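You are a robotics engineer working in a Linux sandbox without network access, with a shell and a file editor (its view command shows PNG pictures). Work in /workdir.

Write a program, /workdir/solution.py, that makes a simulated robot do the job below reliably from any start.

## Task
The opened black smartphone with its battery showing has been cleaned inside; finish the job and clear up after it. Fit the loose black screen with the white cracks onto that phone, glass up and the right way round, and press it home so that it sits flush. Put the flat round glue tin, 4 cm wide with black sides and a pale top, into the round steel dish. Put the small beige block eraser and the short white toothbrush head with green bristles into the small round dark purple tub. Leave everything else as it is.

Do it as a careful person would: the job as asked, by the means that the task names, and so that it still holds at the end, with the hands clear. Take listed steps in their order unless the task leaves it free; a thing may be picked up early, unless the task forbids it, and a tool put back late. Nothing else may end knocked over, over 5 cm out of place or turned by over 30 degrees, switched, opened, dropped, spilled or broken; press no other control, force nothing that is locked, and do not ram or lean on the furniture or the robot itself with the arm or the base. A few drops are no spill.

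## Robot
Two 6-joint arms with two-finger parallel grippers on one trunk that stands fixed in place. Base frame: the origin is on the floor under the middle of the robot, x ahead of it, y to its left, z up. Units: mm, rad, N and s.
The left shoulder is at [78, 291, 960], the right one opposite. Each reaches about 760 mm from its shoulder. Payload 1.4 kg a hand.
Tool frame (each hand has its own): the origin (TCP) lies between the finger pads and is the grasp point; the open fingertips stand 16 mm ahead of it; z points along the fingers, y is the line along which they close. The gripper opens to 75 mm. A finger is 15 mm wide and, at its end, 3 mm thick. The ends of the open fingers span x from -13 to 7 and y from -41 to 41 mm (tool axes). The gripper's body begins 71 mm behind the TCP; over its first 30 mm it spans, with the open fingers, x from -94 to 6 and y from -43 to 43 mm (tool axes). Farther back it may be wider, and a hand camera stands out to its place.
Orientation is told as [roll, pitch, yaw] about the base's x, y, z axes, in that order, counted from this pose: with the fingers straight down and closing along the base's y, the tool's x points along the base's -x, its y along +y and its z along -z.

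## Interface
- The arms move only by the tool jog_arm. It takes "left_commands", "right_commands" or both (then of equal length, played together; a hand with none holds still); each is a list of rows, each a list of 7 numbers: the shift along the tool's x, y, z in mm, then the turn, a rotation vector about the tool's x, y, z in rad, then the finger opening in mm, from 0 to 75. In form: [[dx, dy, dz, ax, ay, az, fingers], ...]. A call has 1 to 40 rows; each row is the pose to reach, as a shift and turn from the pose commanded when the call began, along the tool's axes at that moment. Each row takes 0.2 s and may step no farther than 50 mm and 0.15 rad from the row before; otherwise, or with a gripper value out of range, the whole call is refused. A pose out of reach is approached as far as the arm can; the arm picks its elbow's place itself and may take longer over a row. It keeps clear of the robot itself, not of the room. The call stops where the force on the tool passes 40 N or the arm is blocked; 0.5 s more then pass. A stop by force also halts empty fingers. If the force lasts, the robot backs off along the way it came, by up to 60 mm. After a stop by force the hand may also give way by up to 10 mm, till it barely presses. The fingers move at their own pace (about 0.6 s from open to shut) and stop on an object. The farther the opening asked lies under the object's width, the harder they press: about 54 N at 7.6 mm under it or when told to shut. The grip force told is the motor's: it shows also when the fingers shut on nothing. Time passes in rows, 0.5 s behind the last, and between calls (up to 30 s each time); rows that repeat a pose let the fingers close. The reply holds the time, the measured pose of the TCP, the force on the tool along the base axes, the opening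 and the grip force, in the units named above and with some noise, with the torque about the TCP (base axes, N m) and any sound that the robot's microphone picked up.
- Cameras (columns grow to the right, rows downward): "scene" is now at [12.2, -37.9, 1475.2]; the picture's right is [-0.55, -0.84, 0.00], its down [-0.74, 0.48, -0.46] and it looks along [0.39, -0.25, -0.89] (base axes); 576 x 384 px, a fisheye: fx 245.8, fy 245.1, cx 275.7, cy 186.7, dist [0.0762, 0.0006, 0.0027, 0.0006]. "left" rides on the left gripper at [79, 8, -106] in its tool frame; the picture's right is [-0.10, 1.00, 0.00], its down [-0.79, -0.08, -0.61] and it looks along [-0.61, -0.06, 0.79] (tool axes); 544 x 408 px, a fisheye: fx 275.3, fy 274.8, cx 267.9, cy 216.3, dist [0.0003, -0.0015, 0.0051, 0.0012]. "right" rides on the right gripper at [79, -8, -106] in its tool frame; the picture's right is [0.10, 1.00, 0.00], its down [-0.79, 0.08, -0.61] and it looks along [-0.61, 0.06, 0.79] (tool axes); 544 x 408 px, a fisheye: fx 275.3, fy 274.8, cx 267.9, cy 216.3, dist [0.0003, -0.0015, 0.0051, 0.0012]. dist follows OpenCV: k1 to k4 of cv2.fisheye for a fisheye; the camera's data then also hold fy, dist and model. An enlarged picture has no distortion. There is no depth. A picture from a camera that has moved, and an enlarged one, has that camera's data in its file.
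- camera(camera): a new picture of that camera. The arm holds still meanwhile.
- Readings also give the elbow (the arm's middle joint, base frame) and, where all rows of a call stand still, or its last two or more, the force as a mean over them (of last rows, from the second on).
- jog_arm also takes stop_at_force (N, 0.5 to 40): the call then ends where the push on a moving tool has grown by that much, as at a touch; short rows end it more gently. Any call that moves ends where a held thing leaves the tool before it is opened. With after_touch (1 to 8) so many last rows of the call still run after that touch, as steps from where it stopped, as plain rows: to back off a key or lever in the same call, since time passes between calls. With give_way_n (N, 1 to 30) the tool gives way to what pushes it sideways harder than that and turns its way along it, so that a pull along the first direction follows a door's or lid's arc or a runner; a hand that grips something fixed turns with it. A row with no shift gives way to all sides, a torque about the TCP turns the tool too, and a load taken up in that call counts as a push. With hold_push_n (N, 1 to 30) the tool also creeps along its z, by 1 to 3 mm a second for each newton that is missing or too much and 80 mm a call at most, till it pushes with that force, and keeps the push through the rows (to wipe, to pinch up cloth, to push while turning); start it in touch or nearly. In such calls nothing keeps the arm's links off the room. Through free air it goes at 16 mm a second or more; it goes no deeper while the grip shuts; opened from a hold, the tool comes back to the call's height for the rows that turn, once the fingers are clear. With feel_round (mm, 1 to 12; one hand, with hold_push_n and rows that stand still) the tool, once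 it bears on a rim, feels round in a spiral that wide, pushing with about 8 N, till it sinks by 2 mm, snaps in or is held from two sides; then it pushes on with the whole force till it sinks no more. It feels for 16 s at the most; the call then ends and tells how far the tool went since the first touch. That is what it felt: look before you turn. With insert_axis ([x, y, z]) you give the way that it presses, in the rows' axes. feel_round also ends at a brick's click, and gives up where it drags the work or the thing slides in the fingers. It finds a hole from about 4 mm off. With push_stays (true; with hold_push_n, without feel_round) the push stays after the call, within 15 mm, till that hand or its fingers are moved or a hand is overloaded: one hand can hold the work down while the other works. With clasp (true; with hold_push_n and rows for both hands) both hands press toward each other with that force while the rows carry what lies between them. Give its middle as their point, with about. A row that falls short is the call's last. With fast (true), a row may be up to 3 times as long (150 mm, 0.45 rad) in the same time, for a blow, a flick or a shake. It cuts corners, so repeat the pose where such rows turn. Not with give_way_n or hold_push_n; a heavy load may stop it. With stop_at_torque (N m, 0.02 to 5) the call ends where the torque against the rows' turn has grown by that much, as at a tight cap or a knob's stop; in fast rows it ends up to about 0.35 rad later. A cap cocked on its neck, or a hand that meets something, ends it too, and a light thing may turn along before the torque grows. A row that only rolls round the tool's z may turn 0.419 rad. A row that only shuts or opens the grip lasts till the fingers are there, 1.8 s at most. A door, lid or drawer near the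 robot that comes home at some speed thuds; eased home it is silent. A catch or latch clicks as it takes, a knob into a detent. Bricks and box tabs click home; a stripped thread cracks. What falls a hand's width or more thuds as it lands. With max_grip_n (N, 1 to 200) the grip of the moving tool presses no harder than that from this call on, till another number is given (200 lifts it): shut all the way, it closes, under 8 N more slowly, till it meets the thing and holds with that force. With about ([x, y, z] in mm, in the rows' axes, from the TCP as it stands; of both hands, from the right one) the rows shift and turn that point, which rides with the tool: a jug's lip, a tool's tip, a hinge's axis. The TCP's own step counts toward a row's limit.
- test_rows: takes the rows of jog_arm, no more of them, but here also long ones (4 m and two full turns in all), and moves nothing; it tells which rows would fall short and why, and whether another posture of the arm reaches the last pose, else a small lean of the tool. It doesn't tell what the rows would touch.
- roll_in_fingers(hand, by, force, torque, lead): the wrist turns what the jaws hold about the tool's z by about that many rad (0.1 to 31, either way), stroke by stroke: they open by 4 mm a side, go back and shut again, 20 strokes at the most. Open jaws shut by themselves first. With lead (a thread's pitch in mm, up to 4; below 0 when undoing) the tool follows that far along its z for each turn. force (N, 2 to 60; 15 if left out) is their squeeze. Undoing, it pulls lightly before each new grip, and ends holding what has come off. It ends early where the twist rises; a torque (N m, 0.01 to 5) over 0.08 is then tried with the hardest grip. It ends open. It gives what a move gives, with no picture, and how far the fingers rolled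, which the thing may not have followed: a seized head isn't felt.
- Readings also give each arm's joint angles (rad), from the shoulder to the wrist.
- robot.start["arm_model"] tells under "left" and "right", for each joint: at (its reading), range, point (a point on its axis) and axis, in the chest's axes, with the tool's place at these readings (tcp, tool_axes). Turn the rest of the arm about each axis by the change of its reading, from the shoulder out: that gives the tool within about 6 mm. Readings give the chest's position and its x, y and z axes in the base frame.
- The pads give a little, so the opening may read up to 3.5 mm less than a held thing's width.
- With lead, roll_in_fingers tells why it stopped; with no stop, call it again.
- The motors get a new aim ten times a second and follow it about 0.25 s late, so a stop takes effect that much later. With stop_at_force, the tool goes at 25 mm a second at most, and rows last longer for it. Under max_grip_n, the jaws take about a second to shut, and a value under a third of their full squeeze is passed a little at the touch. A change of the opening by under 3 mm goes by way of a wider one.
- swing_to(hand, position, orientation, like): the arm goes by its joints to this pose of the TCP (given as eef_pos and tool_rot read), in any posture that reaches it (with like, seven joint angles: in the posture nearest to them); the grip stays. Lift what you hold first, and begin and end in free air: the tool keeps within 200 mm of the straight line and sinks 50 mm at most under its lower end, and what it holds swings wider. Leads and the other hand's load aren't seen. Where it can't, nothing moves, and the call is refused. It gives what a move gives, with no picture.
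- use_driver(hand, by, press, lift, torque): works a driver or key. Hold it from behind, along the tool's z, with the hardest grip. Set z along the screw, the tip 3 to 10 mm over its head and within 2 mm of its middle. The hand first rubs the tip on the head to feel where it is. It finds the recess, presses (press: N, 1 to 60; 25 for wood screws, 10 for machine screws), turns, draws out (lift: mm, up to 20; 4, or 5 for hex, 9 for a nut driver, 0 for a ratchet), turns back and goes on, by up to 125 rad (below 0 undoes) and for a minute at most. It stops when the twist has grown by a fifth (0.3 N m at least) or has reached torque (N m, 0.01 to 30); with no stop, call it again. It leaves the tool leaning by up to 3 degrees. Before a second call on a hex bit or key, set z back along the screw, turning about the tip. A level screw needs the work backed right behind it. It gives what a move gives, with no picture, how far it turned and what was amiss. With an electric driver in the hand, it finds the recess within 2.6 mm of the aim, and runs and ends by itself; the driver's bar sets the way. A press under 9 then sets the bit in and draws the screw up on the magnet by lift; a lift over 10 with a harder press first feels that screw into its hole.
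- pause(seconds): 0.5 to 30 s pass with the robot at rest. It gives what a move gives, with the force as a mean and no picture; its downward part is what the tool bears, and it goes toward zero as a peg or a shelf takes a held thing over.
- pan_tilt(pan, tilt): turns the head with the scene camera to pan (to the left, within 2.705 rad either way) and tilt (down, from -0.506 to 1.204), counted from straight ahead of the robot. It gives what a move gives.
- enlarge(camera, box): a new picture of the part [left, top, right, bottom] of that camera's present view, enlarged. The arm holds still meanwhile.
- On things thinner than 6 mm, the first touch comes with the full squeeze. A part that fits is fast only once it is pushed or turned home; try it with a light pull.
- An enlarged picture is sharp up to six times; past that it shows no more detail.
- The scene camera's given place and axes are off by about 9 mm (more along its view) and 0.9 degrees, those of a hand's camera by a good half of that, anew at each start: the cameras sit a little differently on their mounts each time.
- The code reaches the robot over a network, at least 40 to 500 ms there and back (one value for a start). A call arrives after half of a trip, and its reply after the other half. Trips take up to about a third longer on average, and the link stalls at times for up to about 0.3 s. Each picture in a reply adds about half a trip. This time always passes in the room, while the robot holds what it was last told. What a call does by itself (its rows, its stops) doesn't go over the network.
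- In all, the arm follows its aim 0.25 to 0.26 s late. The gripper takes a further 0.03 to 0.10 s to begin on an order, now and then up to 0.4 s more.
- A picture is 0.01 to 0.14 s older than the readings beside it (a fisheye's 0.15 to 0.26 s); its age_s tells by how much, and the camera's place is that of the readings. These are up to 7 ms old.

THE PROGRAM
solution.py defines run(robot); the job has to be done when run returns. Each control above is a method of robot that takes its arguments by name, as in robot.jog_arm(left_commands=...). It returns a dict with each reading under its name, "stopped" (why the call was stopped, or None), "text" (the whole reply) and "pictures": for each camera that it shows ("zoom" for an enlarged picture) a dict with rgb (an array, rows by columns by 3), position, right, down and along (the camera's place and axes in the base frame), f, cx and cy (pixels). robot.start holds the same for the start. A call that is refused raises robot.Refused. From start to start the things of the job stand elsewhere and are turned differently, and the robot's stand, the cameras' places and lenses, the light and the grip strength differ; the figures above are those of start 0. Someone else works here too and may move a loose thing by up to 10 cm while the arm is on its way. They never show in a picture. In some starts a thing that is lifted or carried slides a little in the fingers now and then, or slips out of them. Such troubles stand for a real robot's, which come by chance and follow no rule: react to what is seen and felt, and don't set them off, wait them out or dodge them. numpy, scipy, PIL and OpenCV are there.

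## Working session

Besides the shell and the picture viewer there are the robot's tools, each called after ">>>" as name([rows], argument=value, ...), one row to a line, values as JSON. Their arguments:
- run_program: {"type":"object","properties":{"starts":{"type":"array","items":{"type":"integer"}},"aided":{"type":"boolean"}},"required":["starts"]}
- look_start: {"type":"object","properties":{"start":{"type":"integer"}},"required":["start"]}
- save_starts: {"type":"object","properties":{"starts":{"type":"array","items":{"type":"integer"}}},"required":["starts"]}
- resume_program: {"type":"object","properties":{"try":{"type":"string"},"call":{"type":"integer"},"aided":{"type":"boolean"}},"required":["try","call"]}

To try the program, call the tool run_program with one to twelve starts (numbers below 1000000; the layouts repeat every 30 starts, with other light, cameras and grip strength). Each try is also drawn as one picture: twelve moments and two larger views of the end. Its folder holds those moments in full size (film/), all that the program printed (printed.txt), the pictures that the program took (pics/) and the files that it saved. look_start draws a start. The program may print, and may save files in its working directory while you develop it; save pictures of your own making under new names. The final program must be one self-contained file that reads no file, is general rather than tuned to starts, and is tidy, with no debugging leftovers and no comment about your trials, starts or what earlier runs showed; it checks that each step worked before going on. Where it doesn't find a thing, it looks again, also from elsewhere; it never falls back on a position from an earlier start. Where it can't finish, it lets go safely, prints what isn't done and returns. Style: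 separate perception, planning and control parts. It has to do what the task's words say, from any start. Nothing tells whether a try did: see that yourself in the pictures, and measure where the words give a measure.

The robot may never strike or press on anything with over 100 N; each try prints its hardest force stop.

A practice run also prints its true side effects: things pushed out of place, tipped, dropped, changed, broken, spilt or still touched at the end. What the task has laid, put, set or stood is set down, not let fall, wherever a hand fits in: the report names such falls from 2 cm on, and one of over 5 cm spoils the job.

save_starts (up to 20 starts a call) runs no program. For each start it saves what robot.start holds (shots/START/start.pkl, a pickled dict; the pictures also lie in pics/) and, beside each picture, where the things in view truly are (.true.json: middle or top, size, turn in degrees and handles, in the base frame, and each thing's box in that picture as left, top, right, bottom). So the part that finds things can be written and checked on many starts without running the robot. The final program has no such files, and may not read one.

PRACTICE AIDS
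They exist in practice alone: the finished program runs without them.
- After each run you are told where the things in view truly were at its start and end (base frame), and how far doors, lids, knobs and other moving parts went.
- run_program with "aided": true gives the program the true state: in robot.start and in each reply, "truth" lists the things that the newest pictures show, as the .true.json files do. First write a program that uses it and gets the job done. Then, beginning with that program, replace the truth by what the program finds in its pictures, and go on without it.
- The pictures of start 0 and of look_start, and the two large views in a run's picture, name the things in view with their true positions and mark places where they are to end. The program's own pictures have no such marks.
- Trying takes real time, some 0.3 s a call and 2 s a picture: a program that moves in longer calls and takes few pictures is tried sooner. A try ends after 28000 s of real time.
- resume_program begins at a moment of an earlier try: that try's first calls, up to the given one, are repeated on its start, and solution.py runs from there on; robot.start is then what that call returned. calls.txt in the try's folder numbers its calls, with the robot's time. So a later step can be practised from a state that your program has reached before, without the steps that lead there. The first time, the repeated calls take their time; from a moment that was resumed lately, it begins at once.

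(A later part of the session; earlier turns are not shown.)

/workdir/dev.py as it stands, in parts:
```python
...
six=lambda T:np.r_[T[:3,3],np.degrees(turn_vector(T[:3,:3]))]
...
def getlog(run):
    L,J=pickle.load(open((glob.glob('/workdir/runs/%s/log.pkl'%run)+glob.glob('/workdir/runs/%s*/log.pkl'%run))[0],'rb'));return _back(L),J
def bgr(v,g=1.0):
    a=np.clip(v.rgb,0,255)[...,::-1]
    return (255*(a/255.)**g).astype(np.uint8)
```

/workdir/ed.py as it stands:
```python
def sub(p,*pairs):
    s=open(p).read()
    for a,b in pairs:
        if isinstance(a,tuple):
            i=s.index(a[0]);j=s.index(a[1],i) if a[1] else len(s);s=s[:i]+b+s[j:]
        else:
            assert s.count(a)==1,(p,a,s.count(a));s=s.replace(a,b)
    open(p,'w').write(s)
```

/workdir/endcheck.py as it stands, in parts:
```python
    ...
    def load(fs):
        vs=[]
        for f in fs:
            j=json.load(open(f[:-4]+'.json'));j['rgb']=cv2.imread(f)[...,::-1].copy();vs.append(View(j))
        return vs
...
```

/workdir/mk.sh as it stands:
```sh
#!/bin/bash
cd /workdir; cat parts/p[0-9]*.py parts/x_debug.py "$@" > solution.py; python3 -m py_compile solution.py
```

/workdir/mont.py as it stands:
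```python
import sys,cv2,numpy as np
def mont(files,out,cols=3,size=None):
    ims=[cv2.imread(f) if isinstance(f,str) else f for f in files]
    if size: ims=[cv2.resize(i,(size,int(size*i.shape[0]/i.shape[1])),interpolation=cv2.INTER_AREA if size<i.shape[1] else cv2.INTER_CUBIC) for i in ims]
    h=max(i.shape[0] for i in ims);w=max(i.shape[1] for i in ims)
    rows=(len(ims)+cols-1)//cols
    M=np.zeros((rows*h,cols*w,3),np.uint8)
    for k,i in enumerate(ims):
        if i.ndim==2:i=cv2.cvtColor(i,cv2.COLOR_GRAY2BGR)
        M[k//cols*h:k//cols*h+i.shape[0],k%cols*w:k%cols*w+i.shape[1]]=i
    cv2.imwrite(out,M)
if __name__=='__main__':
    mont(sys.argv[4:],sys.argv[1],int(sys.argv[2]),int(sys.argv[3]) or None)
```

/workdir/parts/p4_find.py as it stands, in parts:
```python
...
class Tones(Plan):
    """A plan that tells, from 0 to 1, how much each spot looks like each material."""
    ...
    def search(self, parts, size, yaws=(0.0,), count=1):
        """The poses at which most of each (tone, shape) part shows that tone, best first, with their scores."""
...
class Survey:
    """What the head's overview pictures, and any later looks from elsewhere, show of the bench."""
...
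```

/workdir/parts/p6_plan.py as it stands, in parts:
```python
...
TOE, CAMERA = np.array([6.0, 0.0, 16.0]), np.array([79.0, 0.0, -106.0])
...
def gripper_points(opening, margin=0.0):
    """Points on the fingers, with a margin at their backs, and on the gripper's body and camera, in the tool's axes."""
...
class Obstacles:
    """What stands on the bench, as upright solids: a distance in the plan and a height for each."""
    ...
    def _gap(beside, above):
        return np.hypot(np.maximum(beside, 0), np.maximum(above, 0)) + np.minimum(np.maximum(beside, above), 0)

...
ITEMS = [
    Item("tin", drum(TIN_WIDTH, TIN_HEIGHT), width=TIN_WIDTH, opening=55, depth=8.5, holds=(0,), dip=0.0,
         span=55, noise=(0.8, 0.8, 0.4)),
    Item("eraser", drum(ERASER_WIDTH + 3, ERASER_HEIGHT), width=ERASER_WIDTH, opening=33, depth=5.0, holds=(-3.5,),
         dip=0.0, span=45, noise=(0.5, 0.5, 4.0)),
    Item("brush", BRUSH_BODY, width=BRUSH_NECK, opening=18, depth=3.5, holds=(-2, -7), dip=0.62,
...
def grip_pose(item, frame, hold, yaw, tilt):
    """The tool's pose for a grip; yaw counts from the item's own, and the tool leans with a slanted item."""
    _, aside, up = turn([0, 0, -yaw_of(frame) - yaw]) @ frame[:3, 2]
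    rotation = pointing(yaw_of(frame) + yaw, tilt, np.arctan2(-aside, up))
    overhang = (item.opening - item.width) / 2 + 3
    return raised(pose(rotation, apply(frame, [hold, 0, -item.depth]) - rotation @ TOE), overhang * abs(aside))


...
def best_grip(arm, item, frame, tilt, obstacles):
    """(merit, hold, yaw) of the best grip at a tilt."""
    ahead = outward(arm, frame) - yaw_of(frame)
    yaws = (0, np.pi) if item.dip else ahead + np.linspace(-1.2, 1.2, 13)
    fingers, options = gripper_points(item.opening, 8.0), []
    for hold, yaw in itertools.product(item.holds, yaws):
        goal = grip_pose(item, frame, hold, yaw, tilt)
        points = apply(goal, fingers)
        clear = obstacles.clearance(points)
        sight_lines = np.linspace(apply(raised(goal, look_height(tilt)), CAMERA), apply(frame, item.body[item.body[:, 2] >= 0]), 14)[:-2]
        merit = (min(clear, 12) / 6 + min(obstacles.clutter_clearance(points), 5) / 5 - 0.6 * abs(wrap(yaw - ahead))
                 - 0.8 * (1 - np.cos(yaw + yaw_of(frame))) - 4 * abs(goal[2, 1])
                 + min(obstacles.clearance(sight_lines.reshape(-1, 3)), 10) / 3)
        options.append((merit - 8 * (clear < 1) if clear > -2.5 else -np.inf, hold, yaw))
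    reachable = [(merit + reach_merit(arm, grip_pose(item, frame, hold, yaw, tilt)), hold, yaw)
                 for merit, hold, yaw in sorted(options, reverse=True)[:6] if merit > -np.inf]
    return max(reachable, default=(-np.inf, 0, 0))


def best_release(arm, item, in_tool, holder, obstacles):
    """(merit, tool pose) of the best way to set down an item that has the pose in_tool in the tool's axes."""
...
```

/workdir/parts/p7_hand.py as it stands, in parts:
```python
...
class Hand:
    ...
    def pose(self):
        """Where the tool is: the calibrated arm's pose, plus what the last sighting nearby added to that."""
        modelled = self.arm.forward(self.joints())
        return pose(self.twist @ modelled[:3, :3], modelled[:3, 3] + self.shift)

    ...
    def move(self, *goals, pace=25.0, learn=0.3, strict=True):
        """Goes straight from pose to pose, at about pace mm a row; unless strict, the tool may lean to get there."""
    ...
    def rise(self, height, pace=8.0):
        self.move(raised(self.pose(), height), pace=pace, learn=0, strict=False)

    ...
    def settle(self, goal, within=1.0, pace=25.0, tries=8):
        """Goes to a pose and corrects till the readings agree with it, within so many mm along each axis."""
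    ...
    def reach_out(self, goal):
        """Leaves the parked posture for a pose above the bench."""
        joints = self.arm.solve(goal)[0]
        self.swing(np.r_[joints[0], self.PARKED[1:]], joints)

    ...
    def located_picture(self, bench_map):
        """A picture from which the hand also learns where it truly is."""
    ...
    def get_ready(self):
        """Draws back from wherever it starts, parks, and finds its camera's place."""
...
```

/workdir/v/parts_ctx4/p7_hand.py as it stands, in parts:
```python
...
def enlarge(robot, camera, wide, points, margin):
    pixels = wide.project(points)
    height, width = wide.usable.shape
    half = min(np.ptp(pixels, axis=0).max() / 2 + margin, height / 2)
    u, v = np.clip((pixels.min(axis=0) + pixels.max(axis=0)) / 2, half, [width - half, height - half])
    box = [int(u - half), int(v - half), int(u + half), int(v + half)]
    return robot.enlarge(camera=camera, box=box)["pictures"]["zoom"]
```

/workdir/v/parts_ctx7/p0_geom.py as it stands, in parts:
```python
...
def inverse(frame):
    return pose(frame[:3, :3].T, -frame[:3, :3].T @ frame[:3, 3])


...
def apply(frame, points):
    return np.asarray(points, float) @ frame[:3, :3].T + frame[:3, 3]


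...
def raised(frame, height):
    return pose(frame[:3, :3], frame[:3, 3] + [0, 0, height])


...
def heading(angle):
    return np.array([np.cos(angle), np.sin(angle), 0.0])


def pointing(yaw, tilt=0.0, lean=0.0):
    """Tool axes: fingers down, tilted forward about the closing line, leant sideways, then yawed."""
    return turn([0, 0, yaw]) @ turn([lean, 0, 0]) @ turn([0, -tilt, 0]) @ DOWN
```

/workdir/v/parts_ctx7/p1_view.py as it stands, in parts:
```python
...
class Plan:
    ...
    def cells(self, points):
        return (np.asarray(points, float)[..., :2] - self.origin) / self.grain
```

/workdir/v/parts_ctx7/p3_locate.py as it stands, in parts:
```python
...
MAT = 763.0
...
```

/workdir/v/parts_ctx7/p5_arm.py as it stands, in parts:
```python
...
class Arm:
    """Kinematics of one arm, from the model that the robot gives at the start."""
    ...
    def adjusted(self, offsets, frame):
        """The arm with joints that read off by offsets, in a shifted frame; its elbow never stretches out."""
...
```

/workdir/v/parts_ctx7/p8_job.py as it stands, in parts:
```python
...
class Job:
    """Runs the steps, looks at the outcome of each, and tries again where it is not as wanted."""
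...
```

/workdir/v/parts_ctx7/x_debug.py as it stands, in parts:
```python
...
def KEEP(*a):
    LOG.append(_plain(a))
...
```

```bash
cd /workdir && f(){ grep -A200 "$2" runs/032_start$1/say.txt | grep -v -E '  cal|locate|^bare' | sed -E 's/screen \[[^]]*\] tin \[[^]]*\]//; s/slab screen [0-9./]*//; s/np.float64//; s/dish \[[^]]*\]//; s/\[ +/[/g; s/ +/ /g' | cut -c1-150 | head -$3; }; f 5 'PLAN eraser' 34; echo ....; tail -12 runs/032_start5/say.txt | cut -c1-200; echo; f 10 'DROP brush' 6; echo; f 14 'DROP brush' 6; grep -h 'slow settle' runs/032_*/say.txt | tr '\n' '|'
```

```text
PLAN eraser ('left', (-0.53), 0.6, 0)
sight eraser d [-3.5 -0.1 4.4] mis 0.6
close [-1.3 0.3 0. ]
at grip [-1.5 0. -1. ] toe [573.3 -10.8 773.1] eraser=([581, -5, 773], -90, 7, [767, 779])
width 0.0 eraser=([592, -14, 771], -105, 8, [765, 778])
HALTED the fingers missed the eraser
SURVEY eraser [591 -20 772 0] brush [518 142 766 -44] tub [387 131 797 0] 
 scores eraser 0.75 eraser 0.72 tin 0.90 eraser 0.68 brush 0.93 tub 0.60 dish 0.45 tin 0.86 in_eraser 0.02 in_brush 0.00
PLAN eraser ('right', (0.69), 0.6, 0)
sight eraser d [-2.1 0.1 3. ] mis 0.3
close [-0.3 0.8 -0. ]
at grip [-1.1 -0.2 -0.3] toe [585.7 -19. 770.9] eraser=([592, -14, 771], -105, 8, [765, 778])
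!! 354.3 stopped in row 6 (right hand): the held thing left the tool; the commanded pose is now the measured one ['stopped in row 6 (right hand): the 
HALTED stopped in row 6 (right hand): the held thing left the tool; the commanded pose is now the measured one
SURVEY eraser [599 -18 772 0] brush [518 142 766 -44] tub [387 131 797 0] 
 scores eraser 0.64 eraser 0.49 tin 0.90 eraser 0.76 brush 0.93 tub 0.60 dish 0.45 tin 0.86 in_eraser 0.02 in_brush 0.00
PLAN eraser ('left', (-0.12), 0.7, 1)
sight eraser d [-1.6 0.2 2.5] mis 0.7
close [-1.3 0.4 0. ]
slow settle 5 [3.8 1.3 1.7]
slow settle 6 [3.5 1.4 1.3]
at grip [0.1 0.9 0.1] toe [592.4 -16.2 769.3] eraser=([601, -12, 772], -122, 16, [763, 780])
width 25.5 eraser=([602, -13, 772], -128, 9, [765, 779])
DROP eraser [447.8 89.2 802.4]
LANDED eraser=([405, 80, 774], 28, 90, [762, 786])
HALTED dropped eraser
SURVEY brush [518 142 766 -44] tub [387 131 797 0] 
 scores eraser 0.76 eraser 0.66 tin 0.90 eraser 0.06 brush 0.93 tub 0.60 dish 0.45 tin 0.86 in_eraser 0.03 in_brush 0.00
SURVEY brush [518 142 766 -44] tub [387 131 797 0] 
 scores tin 0.90 eraser 0.06 brush 0.93 tub 0.60 dish 0.45 tin 0.86 in_eraser 0.03 in_brush 0.00
SURVEY brush [518 142 766 -44] tub [387 131 797 0] 
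 scores eraser 0.05 tin 0.00 in_eraser 0.00 in_brush 0.00
SURVEY brush [518 142 766 -44] tub [387 131 797 0] 
 scores eraser 0.07 tin 0.13 in_eraser 0.00 in_brush 0.00
....
locate 93 [ 1.4  0.2  0.9 -0.  -0.1 -0.1]
  cal right [ 0.3  0.3 -0.1  1.3  1.  -4.4] [ 4.4 -0.3  0.5] left [ 0.2  1.2 -0.5]
SURVEY screen [458   2 772  85] tin [655  71 774   0] brush [384 147 766 -44] tub [385 134 797   0] dish [653  79 812   0]
  scores slab screen 0.51/0.97 eraser 0.05 tin 0.01 in_eraser 0.00 in_brush 0.14
locate 85 [-3.6 -1.3 -1.2 -0.7  0.2  0.1]
  cal right [ 0.4  0.3 -0.1  1.3  1.  -4.4] [ 4.5 -0.3  0.4] left [ 1.3 -1.4  0.5]
SURVEY screen [458   2 772  85] tin [655  71 774   0] brush [384 147 766 -44] tub [385 134 797   0] dish [653  79 812   0]
  scores eraser 0.06 tin 0.01 in_eraser 0.00 in_brush 0.42
locate 71 [ 3.2  2.2 -1.3  0.9 -0.1 -0.2]
  cal right [ 0.4  0.3 -0.1  1.4  1.  -4.4] [ 5.  -0.2  0.3] left [-0.1  0.9  1.3]
SURVEY screen [458   2 772  85] tin [655  71 774   0] brush [384 147 766 -44] tub [385 134 797   0] dish [653  79 812   0]
  scores eraser 0.16 tin 0.05 in_eraser 0.00 in_brush 0.11

DROP brush [385.9 53.2 817.9]
LANDED brush=([428, 48, 787], -36, 91, [760, 815])
HALTED dropped brush
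SURVEY eraser [365 49 772 0] tub [360 47 797 0] 
 scores brush 0.74 brush 0.73 tin 0.95 eraser 0.50 brush 0.23 tub 0.63 dish 0.46 tin 1.00 in_eraser 1.40 in_brush 0.00
SURVEY eraser [365 49 772 0] tub [360 47 797 0] 

DROP brush [448. 96.1 810.9]
LANDED brush=([448, 117, 769], -50, 100, [761, 777])
HALTED dropped brush
SURVEY eraser [400 83 772 0] tub [404 90 797 0] 
 scores brush 0.80 brush 0.78 tin 0.87 eraser 0.62 brush 0.18 tub 0.64 dish 0.43 tin 0.82 in_eraser 1.37 in_brush 0.00
SURVEY eraser [400 83 772 0] tub [404 90 797 0] 
slow settle 2 [3.5 1.1 2.8]|slow settle 3 [3.4 0.1 2.2]|slow settle 4 [3.  0.7 1.7]|slow settle 2 [3.7 0.9 7.4]|slow settle 2 [3.4 0.5 1.7]|slow settle 2 [7.4 3.9 2.3]|slow settle 2 [4.5 2.2 1.6]|slow settle 3 [4.8 2.3 0.6]|slow settle 2 [7.5 4.2 0.4]|slow settle 2 [6.2 3.8 0. ]|slow settle 2 [3.7 2.9 0.4]|slow settle 3 [3.6 2.8 0.4]|slow settle 2 [3.7 0.3 0.4]|slow settle 4 [1.4 2.1 2.8]|slow settle 5 [3.8 1.3 1.7]|slow settle 6 [3.5 1.4 1.3]|
```

```bash
cd /workdir && cat > a.py <<'E'
from dev import *
ims=[]
for run,c in (('032_start5',(404,80)),('032_start10',(420,48)),('032_start14',(440,117))):
    L,J=getlog(run)
    t=[k for k in L if k[0]=='tiles'][-1]
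    T=Tones(t[1],c,70,MAT+6,0.3)
    ims.append(bgr(T,0.7))
cv2.imwrite('v/m.png',np.hstack(ims))
E
python3 a.py
```

```text
(no output)
```

View /workdir/v/m.png

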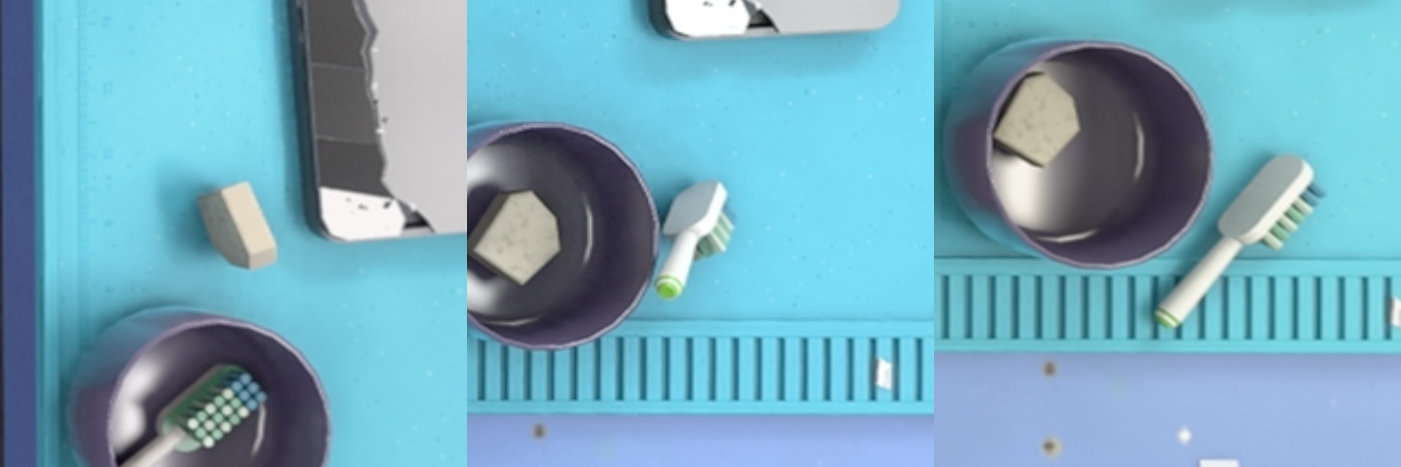

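```bash
cd /workdir && cat > a.py <<'E'
from dev import *
import re
rows=[]
for f in sorted(glob.glob('runs/02[5-9]_start*/say.txt')+glob.glob('runs/03*_start*/say.txt')):
    t=open(f).read().split('PLAN ')
    for b in t:
        if b.startswith('eraser ('):
            m=re.match(r"eraser \('(\w+)', (?:np.float64\()?([-\d.]+)\)?, ([\d.]+), (\d)",b)
            if not m: continue
            w=re.search(r'\nwidth ([-\d.]+)',b);toe=re.search(r'toe \[ *([-\d.]+) +([-\d.]+) +([-\d.]+)',b)
            if not toe: continue
            first=float(toe[1])>490 and b is [x for x in t if x.startswith('eraser (') and 'toe' in x][0]
            if first: rows.append((round(float(m[2]),1),m[1][0],float(m[3]),w and float(w[1]),float(toe[3]),'left the tool' in b))
for r in sorted(rows,key=lambda r:r[:3]): print(*r,end=' | ')
L,J=getlog('032_start5');t=[k for k in L if k[0]=='tiles'][0];s=Survey(t[1])
T=Tones(t[1],s.things['eraser'][:3,3],25,772,0.1)
cv2.imwrite('v/m.png',bgr(T,0.9))
E
python3 a.py
```

```text
-0.6 l 0.5 27.2 770.5 False | -0.5 l 0.6 26.6 771.3 False | -0.5 l 0.6 26.9 770.1 False | -0.5 l 0.6 26.7 769.9 False | -0.5 l 0.6 24.1 772.8 False | -0.5 l 0.6 24.1 773.4 False | -0.5 l 0.6 25.0 772.3 False | -0.5 l 0.6 0.0 773.1 False | 0.2 r 0.35 23.1 769.6 False | 0.2 r 0.5 23.8 773.4 False | 0.2 r 0.5 24.2 773.1 False | 0.3 r 0.35 25.9 772.2 False | 0.3 r 0.35 23.1 770.9 False | 0.3 r 0.35 26.2 771.0 False | 0.3 r 0.5 24.1 770.5 False | 0.3 r 0.5 25.2 772.7 False | 0.3 r 0.5 25.5 771.7 False | 0.3 r 0.5 25.5 772.8 False | 0.3 r 0.5 25.8 771.7 True | 0.3 r 0.5 23.8 772.6 False | 0.4 r 0.35 26.1 773.3 False | 0.4 r 0.35 25.8 771.8 False | 0.4 r 0.35 25.8 771.8 False | 0.4 r 0.5 25.9 772.4 False | 0.4 r 0.5 25.9 772.3 False | 0.4 r 0.5 26.0 771.7 False | 0.4 r 0.5 16.1 774.0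 False | 0.4 r 0.5 23.2 772.1 False | 0.4 r 0.5 25.9 773.4 False | 0.4 r 0.5 26.2 773.1 False | 0.4 r 0.5 23.9 774.6 False | 0.4 r 0.5 25.7 772.1 False | 0.4 r 0.5 25.8 772.6 False | 0.4 r 0.5 25.9 772.6 False | 0.4 r 0.5 25.9 772.2 False | 0.4 r 0.5 25.9 772.5 False | 0.4 r 0.5 25.8 773.3 False | 0.4 r 0.5 25.5 772.8 False | 0.4 r 0.5 25.7 770.6 False | 0.4 r 0.5 25.8 774.5 False | 0.4 r 0.5 24.0 771.0 False | 0.4 r 0.5 25.9 773.6 False | 0.4 r 0.6 24.6 772.9 False | 0.5 r 0.35 25.9 772.5 False | 0.5 r 0.35 25.8 772.5 False | 0.5 r 0.35 0.8 774.4 False | 0.5 r 0.35 25.7 774.0 False | 0.5 r 0.35 25.8 771.7 False | 0.5 r 0.5 26.0 772.3 False | 0.5 r 0.5 26.0 771.0 False | 0.5 r 0.5 25.8 773.0 False | 0.5 r 0.5 25.7 772.4 False | 
```

View /workdir/v/m.png

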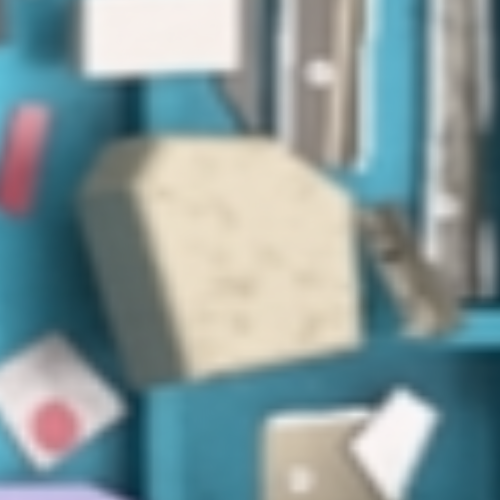

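```bash
cd /workdir && for s in 0 13; do grep -v -E '  cal|locate|^bare|scores|^see' runs/032_start$s/say.txt | grep -B7 -A1 'in the way' | sed -E 's/screen \[[^]]*\] tin \[[^]]*\]//; s/np.float64//; s/\[ +/[/g; s/ +/ /g' | cut -c1-130; echo; done
```

```text
PLAN eraser ('right', (0.75), 0.35, 0)
sight eraser d [0.3 -0. -0.9] mis 0.6
close [-0.5 0.8 -0. ]
slow settle 2 [3.5 1.1 2.8]
slow settle 3 [3.4 0.1 2.2]
slow settle 4 [3. 0.7 1.7]
slow settle 2 [3.7 0.9 7.4]
HALTED something is in the way
SURVEY eraser [424 56 772 0] brush [513 103 766 -42] tub [378 91 797 0] dish [648 42 812 0]

!! 119.8 None ['heard: snap']
pressed 1 [-1.2 -1.9 0.7] [-1.6, -0.3, 4.4] phone=([460, -94, 766], -93, 0, [763, 770]) screen=([460, -94, 771], -93, 0, [770, 772
SURVEY eraser [595 -87 772 0] brush [527 64 766 -42] tub [395 64 797 0] dish [665 6 812 0]
PLAN tin ('right', (1.28), 0.7, 0)
sight tin d [-1.1 1.5 0.4] mis 2.1
close [-0.7 2. 0. ]
slow settle 2 [7.4 3.9 2.3]
HALTED something is in the way
SURVEY eraser [595 -87 772 0] brush [527 64 766 -42] tub [395 64 797 0] dish [665 6 812 0]
--
LANDED brush=([451, 60, 771], -59, 3, [763, 778])
HALTED dropped brush
SURVEY eraser [405 61 772 0] brush [456 80 766 -60] tub [394 64 797 0] dish [665 6 812 0]
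PLAN brush ('left', 0, 0.78, 0)
sight brush d [-1.4 -1.2 3.1] mis 0.4
close [-0.3 -1.2 0. ]
slow settle 2 [7.5 4.2 0.4]
HALTED something is in the way
SURVEY eraser [404 60 772 0] brush [456 80 766 -60] tub [393 64 797 0] dish [665 6 812 0]
PLAN brush ('left', 0, 0.7, 1)
sight brush d [-1.1 -1.9 3.4] mis 0.7
close [-1. -1. 0.]
slow settle 2 [6.2 3.8 0. ]
HALTED something is in the way
SURVEY eraser [404 60 772 0] brush [456 80 766 -60] tub [393 64 797 0] dish [665 6 812 0]
```

```bash
cd /workdir && cat > a.py <<'E'
from dev import *
np.set_printoptions(precision=2,suppress=True,linewidth=200)
L,J=getlog('032_start13')
tiles=[k for k in L if k[0]=='tiles']
cl=[k for k in L if k[0]=='close']
ims=[]
for k in cl:
    print(k[1],six(k[3]).round())
sel=[cl[0]]+[k for k in cl if k[1]=='brush'][1:3]
for k,(yaw,tilt,hold) in zip(sel,((1.28,0.7,0),(0,0.78,-2),(0,0.7,-2))):
    item=[i for i in ITEMS if i.name==k[1]][0]
    g=grip_pose(item,k[5],hold,yaw,tilt);P=apply(g,gripper_points(item.opening,8))
    T=Tones(tiles[1 if k[1]=='tin' else -4][1],k[5][:3,3],160,MAT+6,0.6);im=bgr(T,0.7).copy()
    for p,c in zip(P,T.cells(P)):
        if p[2]<830: cv2.circle(im,tuple(c.astype(int)),2,(0,0,255) if p[2]<800 else (0,255,255),-1)
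    ims.append(im);print('low cam',P[9:21,2].min())
cv2.imwrite('v/m.png',np.hstack(ims))
sags=np.array([x[3] for x in J])
for i in range(1,len(J)):
    if np.abs(sags[i]-sags[i-1]).max()>0.0035 and i>5:
        print(i);
        for side,cmd,j,sag,f,jr,rd,fc,tq in J[i-4:i]: print(' ',side[0],j.round(2),(1000*(cmd-j)).round().astype(int),rd[:3,3].round(),np.round(f),np.array(tq))
E
python3 a.py
```

```text
tin [465.  46. 835. -87. 116.  32.]
tin [466.  45. 816. -91. 120.  28.]
tin [541.  19. 845. -78. 116.  32.]
eraser [586. -86. 820. -28. 148.   8.]
eraser [525. -33. 832.   1. 140.  -0.]
brush [518.  73. 831.  44. 134. -16.]
brush [448.  91. 845.  67. 121. -28.]
brush [446.  89. 830.  70. 125. -26.]
brush [448.  88. 814.  72. 130. -22.]
brush [436. 105. 846.  91. 108. -38.]
low cam 793.8931530582109
low cam 783.1560123950445
low cam 794.4077105882973
45
  r [ 0.6   0.86  1.49  0.26  1.18 -0.63] [ 2 24  2 11  1  0] [471.  28. 780.] [-2. -2.  3.] [-0.05  0.05  0.01]
  r [ 0.6   0.86  1.49  0.26  1.18 -0.63] [ 1 25 -4 16 -1  0] [471.  28. 780.] [-0. -0.  4.] [-0.07  0.12 -0.03]
  r [ 0.6   0.86  1.49  0.26  1.18 -0.63] [ 2 25 -3 16 -1  1] [472.  28. 780.] [-3. -2.  3.] [-0.02  0.04 -0.02]
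  r [ 0.6   0.86  1.49  0.26  1.18 -0.63] [ 2 26 -2 20 -1  2] [472.  29. 780.] [-3. -2.  3.] [0.02 0.02 0.02]
89
  r [ 0.49  0.94  1.19  0.65  1.58 -0.11] [  2 -16   1   1   3   2] [518. -63. 795.] [ 3.  1. -0.] [-0.02  0.01  0.01]
  r [ 0.49  0.94  1.19  0.65  1.58 -0.11] [  3 -16   2   1   2   1] [518. -63. 795.] [ 3.  1. -0.] [-0.01 -0.02  0.  ]
  r [ 0.49  0.89  1.11  0.79  1.58 -0.11] [ -1 -15 -16   9  -1  -2] [517. -65. 838.] [ 1.  0. -2.] [ 0.05 -0.09  0.02]
  r [-0.   -0.36  1.4   1.35  1.57  0.01] [-3  1 -3  3 -5 -6] [ 300. -300. 1177.] [0. 1. 1.] [ 0.    0.01 -0.07]
130
  l [ 0.41  0.62  2.02 -0.12  1.15 -0.47] [ 0 22  5 24 -9 -6] [452.  76. 776.] [-2.  0.  3.] [ 0.01 -0.04  0.06]
  l [ 0.41  0.62  2.02 -0.12  1.14 -0.47] [ 1 21  5 28 -5 -4] [452.  76. 776.] [-2.  0.  2.] [ 0.03 -0.06  0.03]
  l [ 0.41  0.62  2.03 -0.14  1.15 -0.47] [ 7  3 17 27  3  7] [453.  75. 775.] [3. 0. 1.] [-0.01  0.01 -0.06]
  l [ 0.41  0.62  2.03 -0.15  1.15 -0.47] [ 5  4 16 32 -1  2] [452.  75. 775.] [3. 0. 1.] [-0.06  0.08 -0.06]
139
  l [ 0.43  0.64  1.94  0.02  1.19 -0.48] [ 1 19 10  8  1  4] [451.  75. 775.] [1. 0. 3.] [ 0.01  0.06 -0.06]
  l [ 0.43  0.64  1.94  0.01  1.19 -0.49] [ 1 19  5 17 -2  1] [451.  75. 775.] [0. 1. 2.] [0.01 0.07 0.  ]
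  l [ 0.43  0.64  1.95 -0.01  1.19 -0.48] [ 5  2 11 22  8  3] [452.  74. 774.] [ 4. -1.  1.] [ 0.01  0.09 -0.06]
  l [ 0.43  0.64  1.95 -0.01  1.2  -0.48] [ 4  2 15 21  2 -2] [452.  74. 774.] [ 3. -1.  1.] [-0.03  0.15 -0.02]
154
  l [ 0.53  0.67  1.58  0.64  1.41 -0.31] [  96  277 -558  646  144  312] [425.  71. 816.] [ 3. -1. -0.] [ 0.03  0.02 -0.03]
  l [ 0.53  0.67  1.58  0.64  1.41 -0.31] [-1  1  5  1 -5 -4] [425.  71. 816.] [ 2. -2. -1.] [ 0.04  0.02 -0.01]
  l [ 0.53  0.63  1.54  0.72  1.41 -0.31] [ 0 -8 -7  9 -2 -2] [424.  72. 842.] [ 0.  1. -2.] [-0.02 -0.02  0.04]
  l [-0.01 -0.38  1.42  1.34  1.57  0.  ] [  5  14 -12  11   2  -1] [ 298.  302. 1177.] [ 0. -1.  1.] [ 0.01 -0.05  0.11]
```

View /workdir/v/m.png

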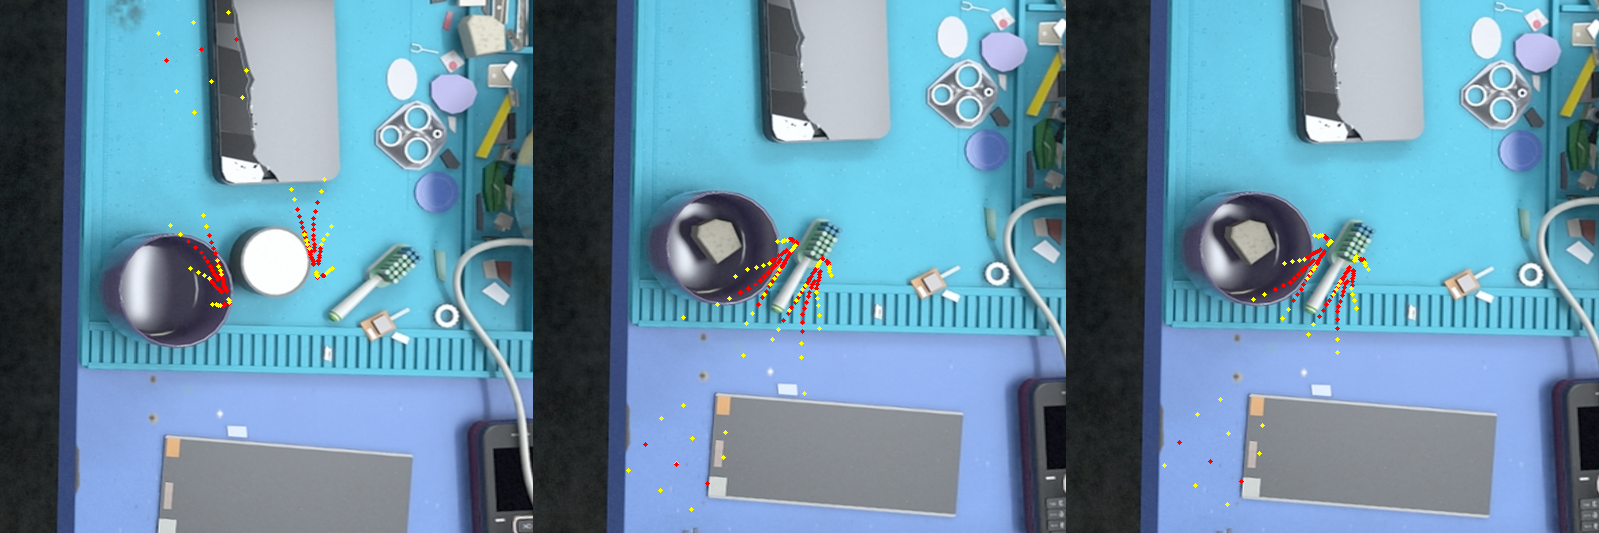

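```bash
cd /workdir && cat > parts/e9.py <<'E'

def _run(robot):
    job=Job(robot);job.get_ready();h=job.hands['left'];s=job.survey
    def tub():
        t=[x for x in robot.camera(camera='scene').get('truth',[])+robot.camera(camera='left').get('truth',[]) if x['name']=='screw tub']
        return np.array(t[0]['centre'][:2]),t[0]['tilt']
    t0=tub()[0];off=s.things['tub'][:2,3]-t0;where=t0+off
    h.opening=33;G=gripper_points(33)
    def clear(T,c):
        P=apply(T,G);return Obstacles._gap(np.hypot(*(P[:,:2]-c).T)-33,P[:,2]-797).min()
    first=True
    for tilt,z,phi,yaw in ((0.35,769,-1.57,-0.1),(0.7,769,-1.57,-0.1),(0.35,769,0,-0.9),(0.7,769,0,-0.9),(0.7,769,0.8,-1.3),(0.35,769,0.8,-1.3),
                           (0.35,785,1.57,-1.4),(0.35,785,0,-0.5),(0.35,785,-0.8,-0.2),(0.7,783,0,-0.5)):
        R=pointing(yaw,tilt);d=heading(yaw+phi)
        fing=heading(yaw+np.pi/2)*18*(np.sign(phi) if phi else 1)
        def at(k): return pose(R,np.r_[where,z]-R@TOE-fing-d*k)
        ks=np.arange(110,20,-0.5);cs=np.array([clear(at(k),where) for k in ks])
        a,b=ks[np.argmax(cs<16)],ks[np.argmax(cs<-1)]
        try:
            if first: h.reach_out(raised(at(a),90));first=False
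            else: h.move(raised(at(a),90))
            h.located_picture(s.map)
            h.settle(at(a),1.5,pace=10);h.move(at(b),pace=2,learn=0)
        except Halted as e: print(tilt,z,phi,e)
        T=h.pose();t,tl=tub();new=t+off
        P=apply(T,G);g=Obstacles._gap(np.hypot(*(P[:,:2]-new).T)-33,P[:,2]-797)
        print(tilt,z,phi,'toe %.0f'%apply(T,TOE)[2],'moved',(new-where).round(),'tilt',tl,'model gap %.1f'%g.min(),G[np.argmin(g)].round());KEEP('push',T,new)
        h.move(at(a),pace=8);h.rise(60);where=tub()[0]+off
E
./mk.sh parts/e9.py
```

```text
(no output)
```

>>> run_program(starts=[0], aided=true)

```text
start 0: the program ran to its end; ended at 265 s after 130 calls; force stops 0; side effects: none; picture: runs/033_start0/film.png
truly, at the start (base frame, mm): cracked phone middle [459.0, -44.0, 766.0], turned -93.0 degrees; UV glue tin middle [465.0, 95.0, 768.0], turned -90.0 degrees; screw dish top [658.0, 35.0, 784.0], turned -90.0 degrees; rubber eraser middle [581.0, -55.0, 773.0], turned -90.0 degrees; screw tub middle [386.0, 94.0, 781.0], turned 5.0 degrees; toothbrush head middle [523.0, 94.0, 769.0], turned -43.0 degrees; tape wad middle [391.0, 292.0, 761.0], turned -90.0 degrees; abrasive pad middle [408.0, -363.0, 767.0], turned -91.0 degrees; data plug middle [391.0, -330.0, 768.0], turned 165.0 degrees; backlight panel middle [476.0, 225.0, 761.0], turned -177.0 degrees; glue crumb middle [397.0, -269.0, 764.0], turned -90.0 degrees; laminator power switch middle [347.0, 425.0, 809.0], turned to -12.0 degrees (shut -12.0, open 12.0); back film middle [469.0, -346.0, 766.0], turned -90.0 degrees; cracked screen middle [383.0, -40.0, 765.0], turned -92.0 degrees; flux syringe plunger middle [437.0, -290.0, 766.0], slid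 to 0.0 (shut 0.0, open 19.0); steel tweezers arm middle [463.0, -308.0, 767.0], turned to 3.0 degrees (shut 3.0, open 0.0)
truly, at the end (base frame, mm): cracked phone middle [459.0, -44.0, 766.0], turned -93.0 degrees; UV glue tin middle [465.0, 95.0, 768.0], turned -90.0 degrees; screw dish top [658.0, 35.0, 784.0], turned -90.0 degrees; rubber eraser middle [581.0, -55.0, 773.0], turned -90.0 degrees; screw tub middle [399.0, 86.0, 779.0], turned 0.0 degrees; toothbrush head middle [523.0, 94.0, 769.0], turned -43.0 degrees; film tab middle [447.0, 186.0, 760.0], turned -90.0 degrees; cracked screen middle [383.0, -40.0, 765.0], turned -92.0 degrees; side key middle [497.0, 137.0, 766.0], turned -90.0 degrees; contact strip middle [388.0, 279.0, 760.0], turned -90.0 degrees; contact strip middle [393.0, 277.0, 760.0], turned -90.0 degrees; backlight panel middle [476.0, 225.0, 761.0], turned -177.0 degrees; charging port flex middle [534.0, 116.0, 766.0], turned -118.0 degrees; tape wad middle [391.0, 292.0, 761.0], turned -90.0 degrees; phone battery middle [458.0, -54.0, 766.0], turned -93.0 degrees; frame clip middle [541.0, 127.0, 765.0], turned -90.0 degrees
truly, parts that move: laminator power switch turns from -12 (shut) to 12 (open) degrees: -12 at the start, -12 to -12 on the way, -12 at the end; flux syringe plunger slides from 0 (shut) to 19 (open) mm: 0 at the start, 0 to 0 on the way, 0 at the end; steel tweezers arm turns from 3 (shut) to 0 (open) degrees: 3 at the start, 3 to 3 on the way, 3 at the end; laminator lid turns from 0 (shut) to 100 (open) degrees: -0 at the start, -0 to -0 on the way, -0 at the end; laminator start button slides from 0 (shut) to 2 (open) mm: -0 at the start, -0 to -0 on the way, -0 at the end; black tweezers arm turns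 from 3 (shut) to 0 (open) degrees: 3 at the start, 3 to 3 on the way, 3 at the end; glue syringe plunger slides from 0 (shut) to 19 (open) mm: 0 at the start, 0 to 0 on the way, 0 at the end
0.35 769 -1.57 toe 767 moved [1. 0.] tilt 2 model gap -0.4 [ -9. -23.  -8.]
0.7 769 -1.57 toe 766 moved [0. 0.] tilt 2 model gap -0.2 [ -9. -23.  -8.]
0.35 769 0 toe 768 moved [ 2. -3.] tilt 2 model gap 2.4 [-21.  16.  -3.]
0.7 769 0 toe 766 moved [0. 0.] tilt 2 model gap 9.4 [-14.  21.   6.]
0.7 769 0.8 toe 767 moved [ 3. -2.] tilt 2 model gap 3.9 [-17.  21.   2.]
0.35 769 0.8 toe 768 moved [1. 0.] tilt 2 model gap 0.3 [-21.  22.  -3.]
0.35 785 1.57 toe 784 moved [0. 0.] tilt 2 model gap -0.3 [ 7. 21.  6.]
0.35 785 0 toe 784 moved [ 4. -2.] tilt 0 model gap 3.7 [-14.  16.   6.]
0.35 785 -0.8 toe 784 moved [0. 0.] tilt 0 model gap -1.2 [-11. -20.  10.]
0.7 783 0 toe 781 moved [2. 0.] tilt 0 model gap 3.2 [-11.  16.  10.]
```

```bash
cd /workdir && cat > b.py <<'E'
from ed import sub
sub('parts/p6_plan.py',
('''        options.append((merit - 8 * (clear < 1) if clear > -2.5 else -np.inf, hold, yaw))
''','''        options.append((merit - (max(6 - clear, 0) / 2.5) ** 2 if clear > -3 else -np.inf, hold, yaw))
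'''))
E
python3 b.py; cat > a.py <<'E'
from dev import *
import dev
def SAY(*a): pass
for run,st,ti,ii in (('032_start13',13,1,0),('032_start13',13,-4,2),('028_start31',1,1,0),('029_start44',14,1,0)):
    L,J=getlog(run);start=pickle.load(open('shots/%d/start.pkl'%st,'rb'))
    tiles=[k for k in L if k[0]=='tiles']
    arms={h:Arm(start,h).adjusted(np.zeros(6),np.eye(4)) for h in('left','right')}
    s=Survey(tiles[ti][1])
    item=ITEMS[ii];ob=Obstacles(s,item.name);fr=s.things[item.name];print(run,item.name,fr[:3,3].round())
    for (side,arm),tilt in itertools.product(arms.items(),(0.2,0.35,0.5,0.6,0.7,0.78)):
        m,hold,yaw=best_grip(arm,item,fr,tilt,ob)
        if m>-np.inf:
            g=grip_pose(item,fr,hold,yaw,tilt)
            more,rel=best_release(arm,item,inverse(g)@fr,s.things[item.holder],ob)
            P=apply(g,gripper_points(item.opening,8))
            if more>-99: print(' ',side,tilt,'yaw %.2f merit %.1f more %.1f total %.1f'%(yaw,m,more,m+more-tilt),{n:round(float(ob._gap(sh(P),P[:,2]-top).min()),1) for n,(sh,top) in ob.solids.items() if n in('screen','tub','brush')})
E
python3 a.py
```

```text
032_start13 tin [467.  49. 774.]
  left 0.35 yaw -0.95 merit 5.6 more 2.8 total 8.1 {'screen': 12.6, 'brush': 15.5, 'tub': 9.3}
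  left 0.5 yaw -0.75 merit 3.9 more 3.4 total 6.8 {'screen': 12.7, 'brush': 17.2, 'tub': 9.5}
  left 0.6 yaw -0.35 merit 3.6 more 3.3 total 6.4 {'screen': 13.1, 'brush': 14.4, 'tub': 15.8}
  left 0.7 yaw -1.75 merit 3.6 more 3.7 total 6.6 {'screen': 28.1, 'brush': 17.0, 'tub': 5.6}
  left 0.78 yaw -1.75 merit 3.6 more 3.4 total 6.2 {'screen': 29.3, 'brush': 14.9, 'tub': 5.6}
  right 0.35 yaw 0.51 merit 5.9 more 2.2 total 7.7 {'screen': 16.5, 'brush': 28.9, 'tub': 9.8}
  right 0.5 yaw 1.31 merit 4.1 more 3.0 total 6.6 {'screen': 29.7, 'brush': 18.5, 'tub': 5.0}
  right 0.6 yaw 1.31 merit 4.3 more 3.3 total 7.1 {'screen': 26.9, 'brush': 20.3, 'tub': 5.8}
  right 0.7 yaw 1.31 merit 4.3 more 3.7 total 7.3 {'screen': 20.5, 'brush': 21.8, 'tub': 5.5}
  right 0.78 yaw 1.31 merit 4.2 more 3.4 total 6.9 {'screen': 9.5, 'brush': 22.7, 'tub': 5.4}
032_start13 brush [456.  80. 766.]
  left 0.35 yaw 0.00 merit 5.3 more -0.3 total 4.7 {'screen': 52.5, 'tub': 8.5}
  left 0.5 yaw 0.00 merit 5.2 more 0.7 total 5.4 {'screen': 60.4, 'tub': 8.9}
  left 0.6 yaw 0.00 merit 5.4 more 0.9 total 5.7 {'screen': 62.6, 'tub': 9.8}
  left 0.7 yaw 0.00 merit 5.5 more 0.9 total 5.7 {'screen': 64.5, 'tub': 10.9}
  left 0.78 yaw 0.00 merit 5.6 more 0.9 total 5.8 {'screen': 65.5, 'tub': 11.7}
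028_start31 tin [461. 102. 774.]
  left 0.35 yaw 0.14 merit 3.9 more 2.9 total 6.4 {'screen': 27.3, 'brush': 17.0, 'tub': 24.9}
  left 0.5 yaw -0.06 merit 3.4 more 3.4 total 6.4 {'screen': 27.5, 'brush': 13.0, 'tub': 20.0}
  left 0.6 yaw -0.06 merit 3.4 more 3.8 total 6.6 {'screen': 27.4, 'brush': 14.6, 'tub': 15.3}
  left 0.7 yaw -0.06 merit 3.1 more 3.9 total 6.3 {'screen': 27.0, 'brush': 15.9, 'tub': 10.7}
  left 0.78 yaw -0.06 merit 2.7 more 3.8 total 5.7 {'screen': 26.8, 'brush': 16.9, 'tub': 7.1}
  right 0.5 yaw 0.39 merit 3.3 more 2.8 total 5.6 {'screen': 26.9, 'brush': 27.2, 'tub': 11.6}
  right 0.6 yaw 0.19 merit 3.4 more 3.3 total 6.1 {'screen': 25.7, 'brush': 22.2, 'tub': 12.8}
  right 0.7 yaw -0.01 merit 3.1 more 3.7 total 6.1 {'screen': 26.5, 'brush': 17.3, 'tub': 12.3}
  right 0.78 yaw -0.01 merit 2.8 more 3.4 total 5.4 {'screen': 26.1, 'brush': 18.3, 'tub': 9.0}
029_start44 tin [466.  93. 774.]
  left 0.35 yaw 0.73 merit 5.3 more 2.9 total 7.8 {'screen': 32.0, 'brush': 16.9, 'tub': 14.5}
  left 0.5 yaw -0.67 merit 4.1 more 3.4 total 7.0 {'screen': 24.9, 'brush': 3.5, 'tub': 3.9}
  left 0.6 yaw -1.67 merit 3.9 more 3.8 total 7.1 {'screen': 42.3, 'brush': 7.1, 'tub': 6.9}
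  left 0.7 yaw -1.67 merit 3.6 more 3.7 total 6.6 {'screen': 43.8, 'brush': 5.4, 'tub': 7.1}
  left 0.78 yaw 0.13 merit 3.2 more 3.8 total 6.2 {'screen': 24.3, 'brush': 22.2, 'tub': 12.2}
  right 0.5 yaw 0.77 merit 4.3 more 2.8 total 6.6 {'screen': 30.0, 'brush': 18.9, 'tub': 6.9}
  right 0.6 yaw 0.57 merit 3.5 more 3.3 total 6.3 {'screen': 26.0, 'brush': 25.9, 'tub': 10.0}
  right 0.7 yaw 0.17 merit 3.5 more 3.6 total 6.4 {'screen': 24.7, 'brush': 22.5, 'tub': 15.1}
  right 0.78 yaw 1.57 merit 3.8 more 3.4 total 6.4 {'screen': 9.5, 'brush': 5.1, 'tub': 6.3}
```

```bash
cd /workdir && cat > a.py <<'E'
from dev import *
np.set_printoptions(precision=2,suppress=True,linewidth=200)
L,J=getlog('032_start13')
cl=[k for k in L if k[0]=='close']
sel=[cl[0]]+[k for k in cl if k[1]=='brush'][1:3]
for k,i in zip(sel,(45,130,139)):
    print(k[1],'hover',k[3][:3,3],'frame',k[5][:3,3])
    for side,cmd,j,sag,f,jr,rd,fc,tq in J[i-7:i+1]: print(' ',side[0],(1000*(cmd-j)).round().astype(int),(1000*sag).round().astype(int),rd[:3,3].round(1),np.round(f),np.array(tq))
E
python3 a.py
```

```text
tin hover [464.59  46.5  835.  ] frame [464.88  52.23 774.43]
  r [  1  10  14 -13   8   5] [-2 -1 -1 -2  0 -2] [468.   25.7 826.6] [0. 0. 1.] [-0.02  0.04  0.06]
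  r [  3  14   8 -12  11   6] [-2 -1  2 -5  1 -2] [466.6  26.5 789.4] [1. 0. 1.] [0.02 0.04 0.03]
  r [  1   0  11 -12   7   5] [-2  0  3 -7  3 -1] [467.7  26.3 788.7] [ 0. -0. -1.] [ 0.01 -0.02  0.08]
  r [ 2 24  2 11  1  0] [-1  0  4 -8  3 -1] [471.3  28.3 780.3] [-2. -2.  3.] [-0.05  0.05  0.01]
  r [ 1 25 -4 16 -1  0] [-1  0  4 -8  3 -1] [471.2  28.5 780.1] [-0. -0.  4.] [-0.07  0.12 -0.03]
  r [ 2 25 -3 16 -1  1] [-1  3  2 -5  3 -1] [471.6  28.2 779.9] [-3. -2.  3.] [-0.02  0.04 -0.02]
  r [ 2 26 -2 20 -1  2] [-1  5  2 -3  2  0] [471.5  29.1 779.7] [-3. -2.  3.] [0.02 0.02 0.02]
  r [  0 -15 -17  14   3  -2] [-1  0  4 -8  3 -1] [471.5  26.8 833.7] [ 0.  1. -2.] [ 0.05 -0.01  0.04]
brush hover [447.83  91.05 844.54] frame [454.44  77.5  769.65]
  l [ 8  1 10  3  9  8] [ 3  0  8 -4  4  2] [447.8  77.5 780.5] [2. 0. 1.] [ 0.03  0.07 -0.03]
  l [ 8  0  9  7 10 10] [ 3  0  8 -3  4  3] [447.9  77.3 780.4] [ 3. -0.  0.] [ 0.02  0.04 -0.08]
  l [6 0 9 9 3 4] [ 4  0  8 -1  5  4] [448.   77.3 780.2] [2. 0. 0.] [ 0.01  0.06 -0.1 ]
  l [ 0 22  5 24 -9 -6] [4 0 8 1 4 3] [452.   75.6 776.2] [-2.  0.  3.] [ 0.01 -0.04  0.06]
  l [ 1 21  5 28 -5 -4] [4 0 8 1 4 3] [452.1  75.5 776.2] [-2.  0.  2.] [ 0.03 -0.06  0.03]
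  l [ 7  3 17 27  3  7] [3 3 8 4 2 2] [452.6  75.3 775.4] [3. 0. 1.] [-0.01  0.01 -0.06]
  l [ 5  4 16 32 -1  2] [4 3 9 6 2 2] [452.4  75.3 775.4] [3. 0. 1.] [-0.06  0.08 -0.06]
  l [  1 -14  -9   9   0   0] [4 0 8 1 4 3] [448.7  77.  831.1] [ 0.  0. -2.] [-0.07 -0.07 -0.01]
brush hover [445.85  89.22 830.22] frame [454.04  76.99 769.94]
  l [ -3  11   8  -8 -11  -9] [3 3 7 0 1 0] [445.   78.8 860.8] [-0. -1.  2.] [0.07 0.   0.03]
  l [  4   9   8 -11   8   9] [ 0  2  7 -2 -1 -2] [444.8  78.2 819.7] [0. 0. 1.] [ 0.    0.06 -0.03]
  l [  3  11  13 -12   5   8] [ 0  0  6 -4  0  0] [446.1  76.5 780.2] [0. 1. 2.] [ 0.01  0.08 -0.08]
  l [ 1 19 10  8  1  4] [ 0  0  8 -6  1  1] [450.6  74.7 775.2] [1. 0. 3.] [ 0.01  0.06 -0.06]
  l [ 1 19  5 17 -2  1] [ 0  0  8 -6  1  1] [451.1  74.7 774.9] [0. 1. 2.] [0.01 0.07 0.  ]
  l [ 5  2 11 22  8  3] [ 0  2  7 -3  0  2] [451.8  74.2 774.2] [ 4. -1.  1.] [ 0.01  0.09 -0.06]
  l [ 4  2 15 21  2 -2] [ 1  2  7 -1  1  1] [452.   74.3 774. ] [ 3. -1.  1.] [-0.03  0.15 -0.02]
  l [  0 -14  -8   8   0  -3] [ 0  0  8 -6  1  1] [450.5  75.9 832.8] [-1. -1. -2.] [-0.04  0.    0.  ]
```

```bash
cd /workdir && grep jog_arm runs/032_start13/calls.txt | sed -n '45p;130p;139p'; cat > solution.py <<'E'
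import numpy as np,pickle
def run(robot):
    s=robot.start
    for side in('left','right'):
        if s[side+'_eef_pos'][2]<900: break
    out=[robot.camera(camera=side)]
    other='left' if side=='right' else 'right'
    out.append(robot.enlarge(camera='scene',box=[200,120,320,240]))
    print(side,s[side+'_eef_pos'],[ (t['name'],t['centre'],t.get('tilt')) for t in out[0].get('truth',[]) if t['name'] in('screw tub','UV glue tin','toothbrush head')])
E
```

```text
83 163.3 s jog_arm
225 465.6 s jog_arm
242 503.5 s jog_arm
```

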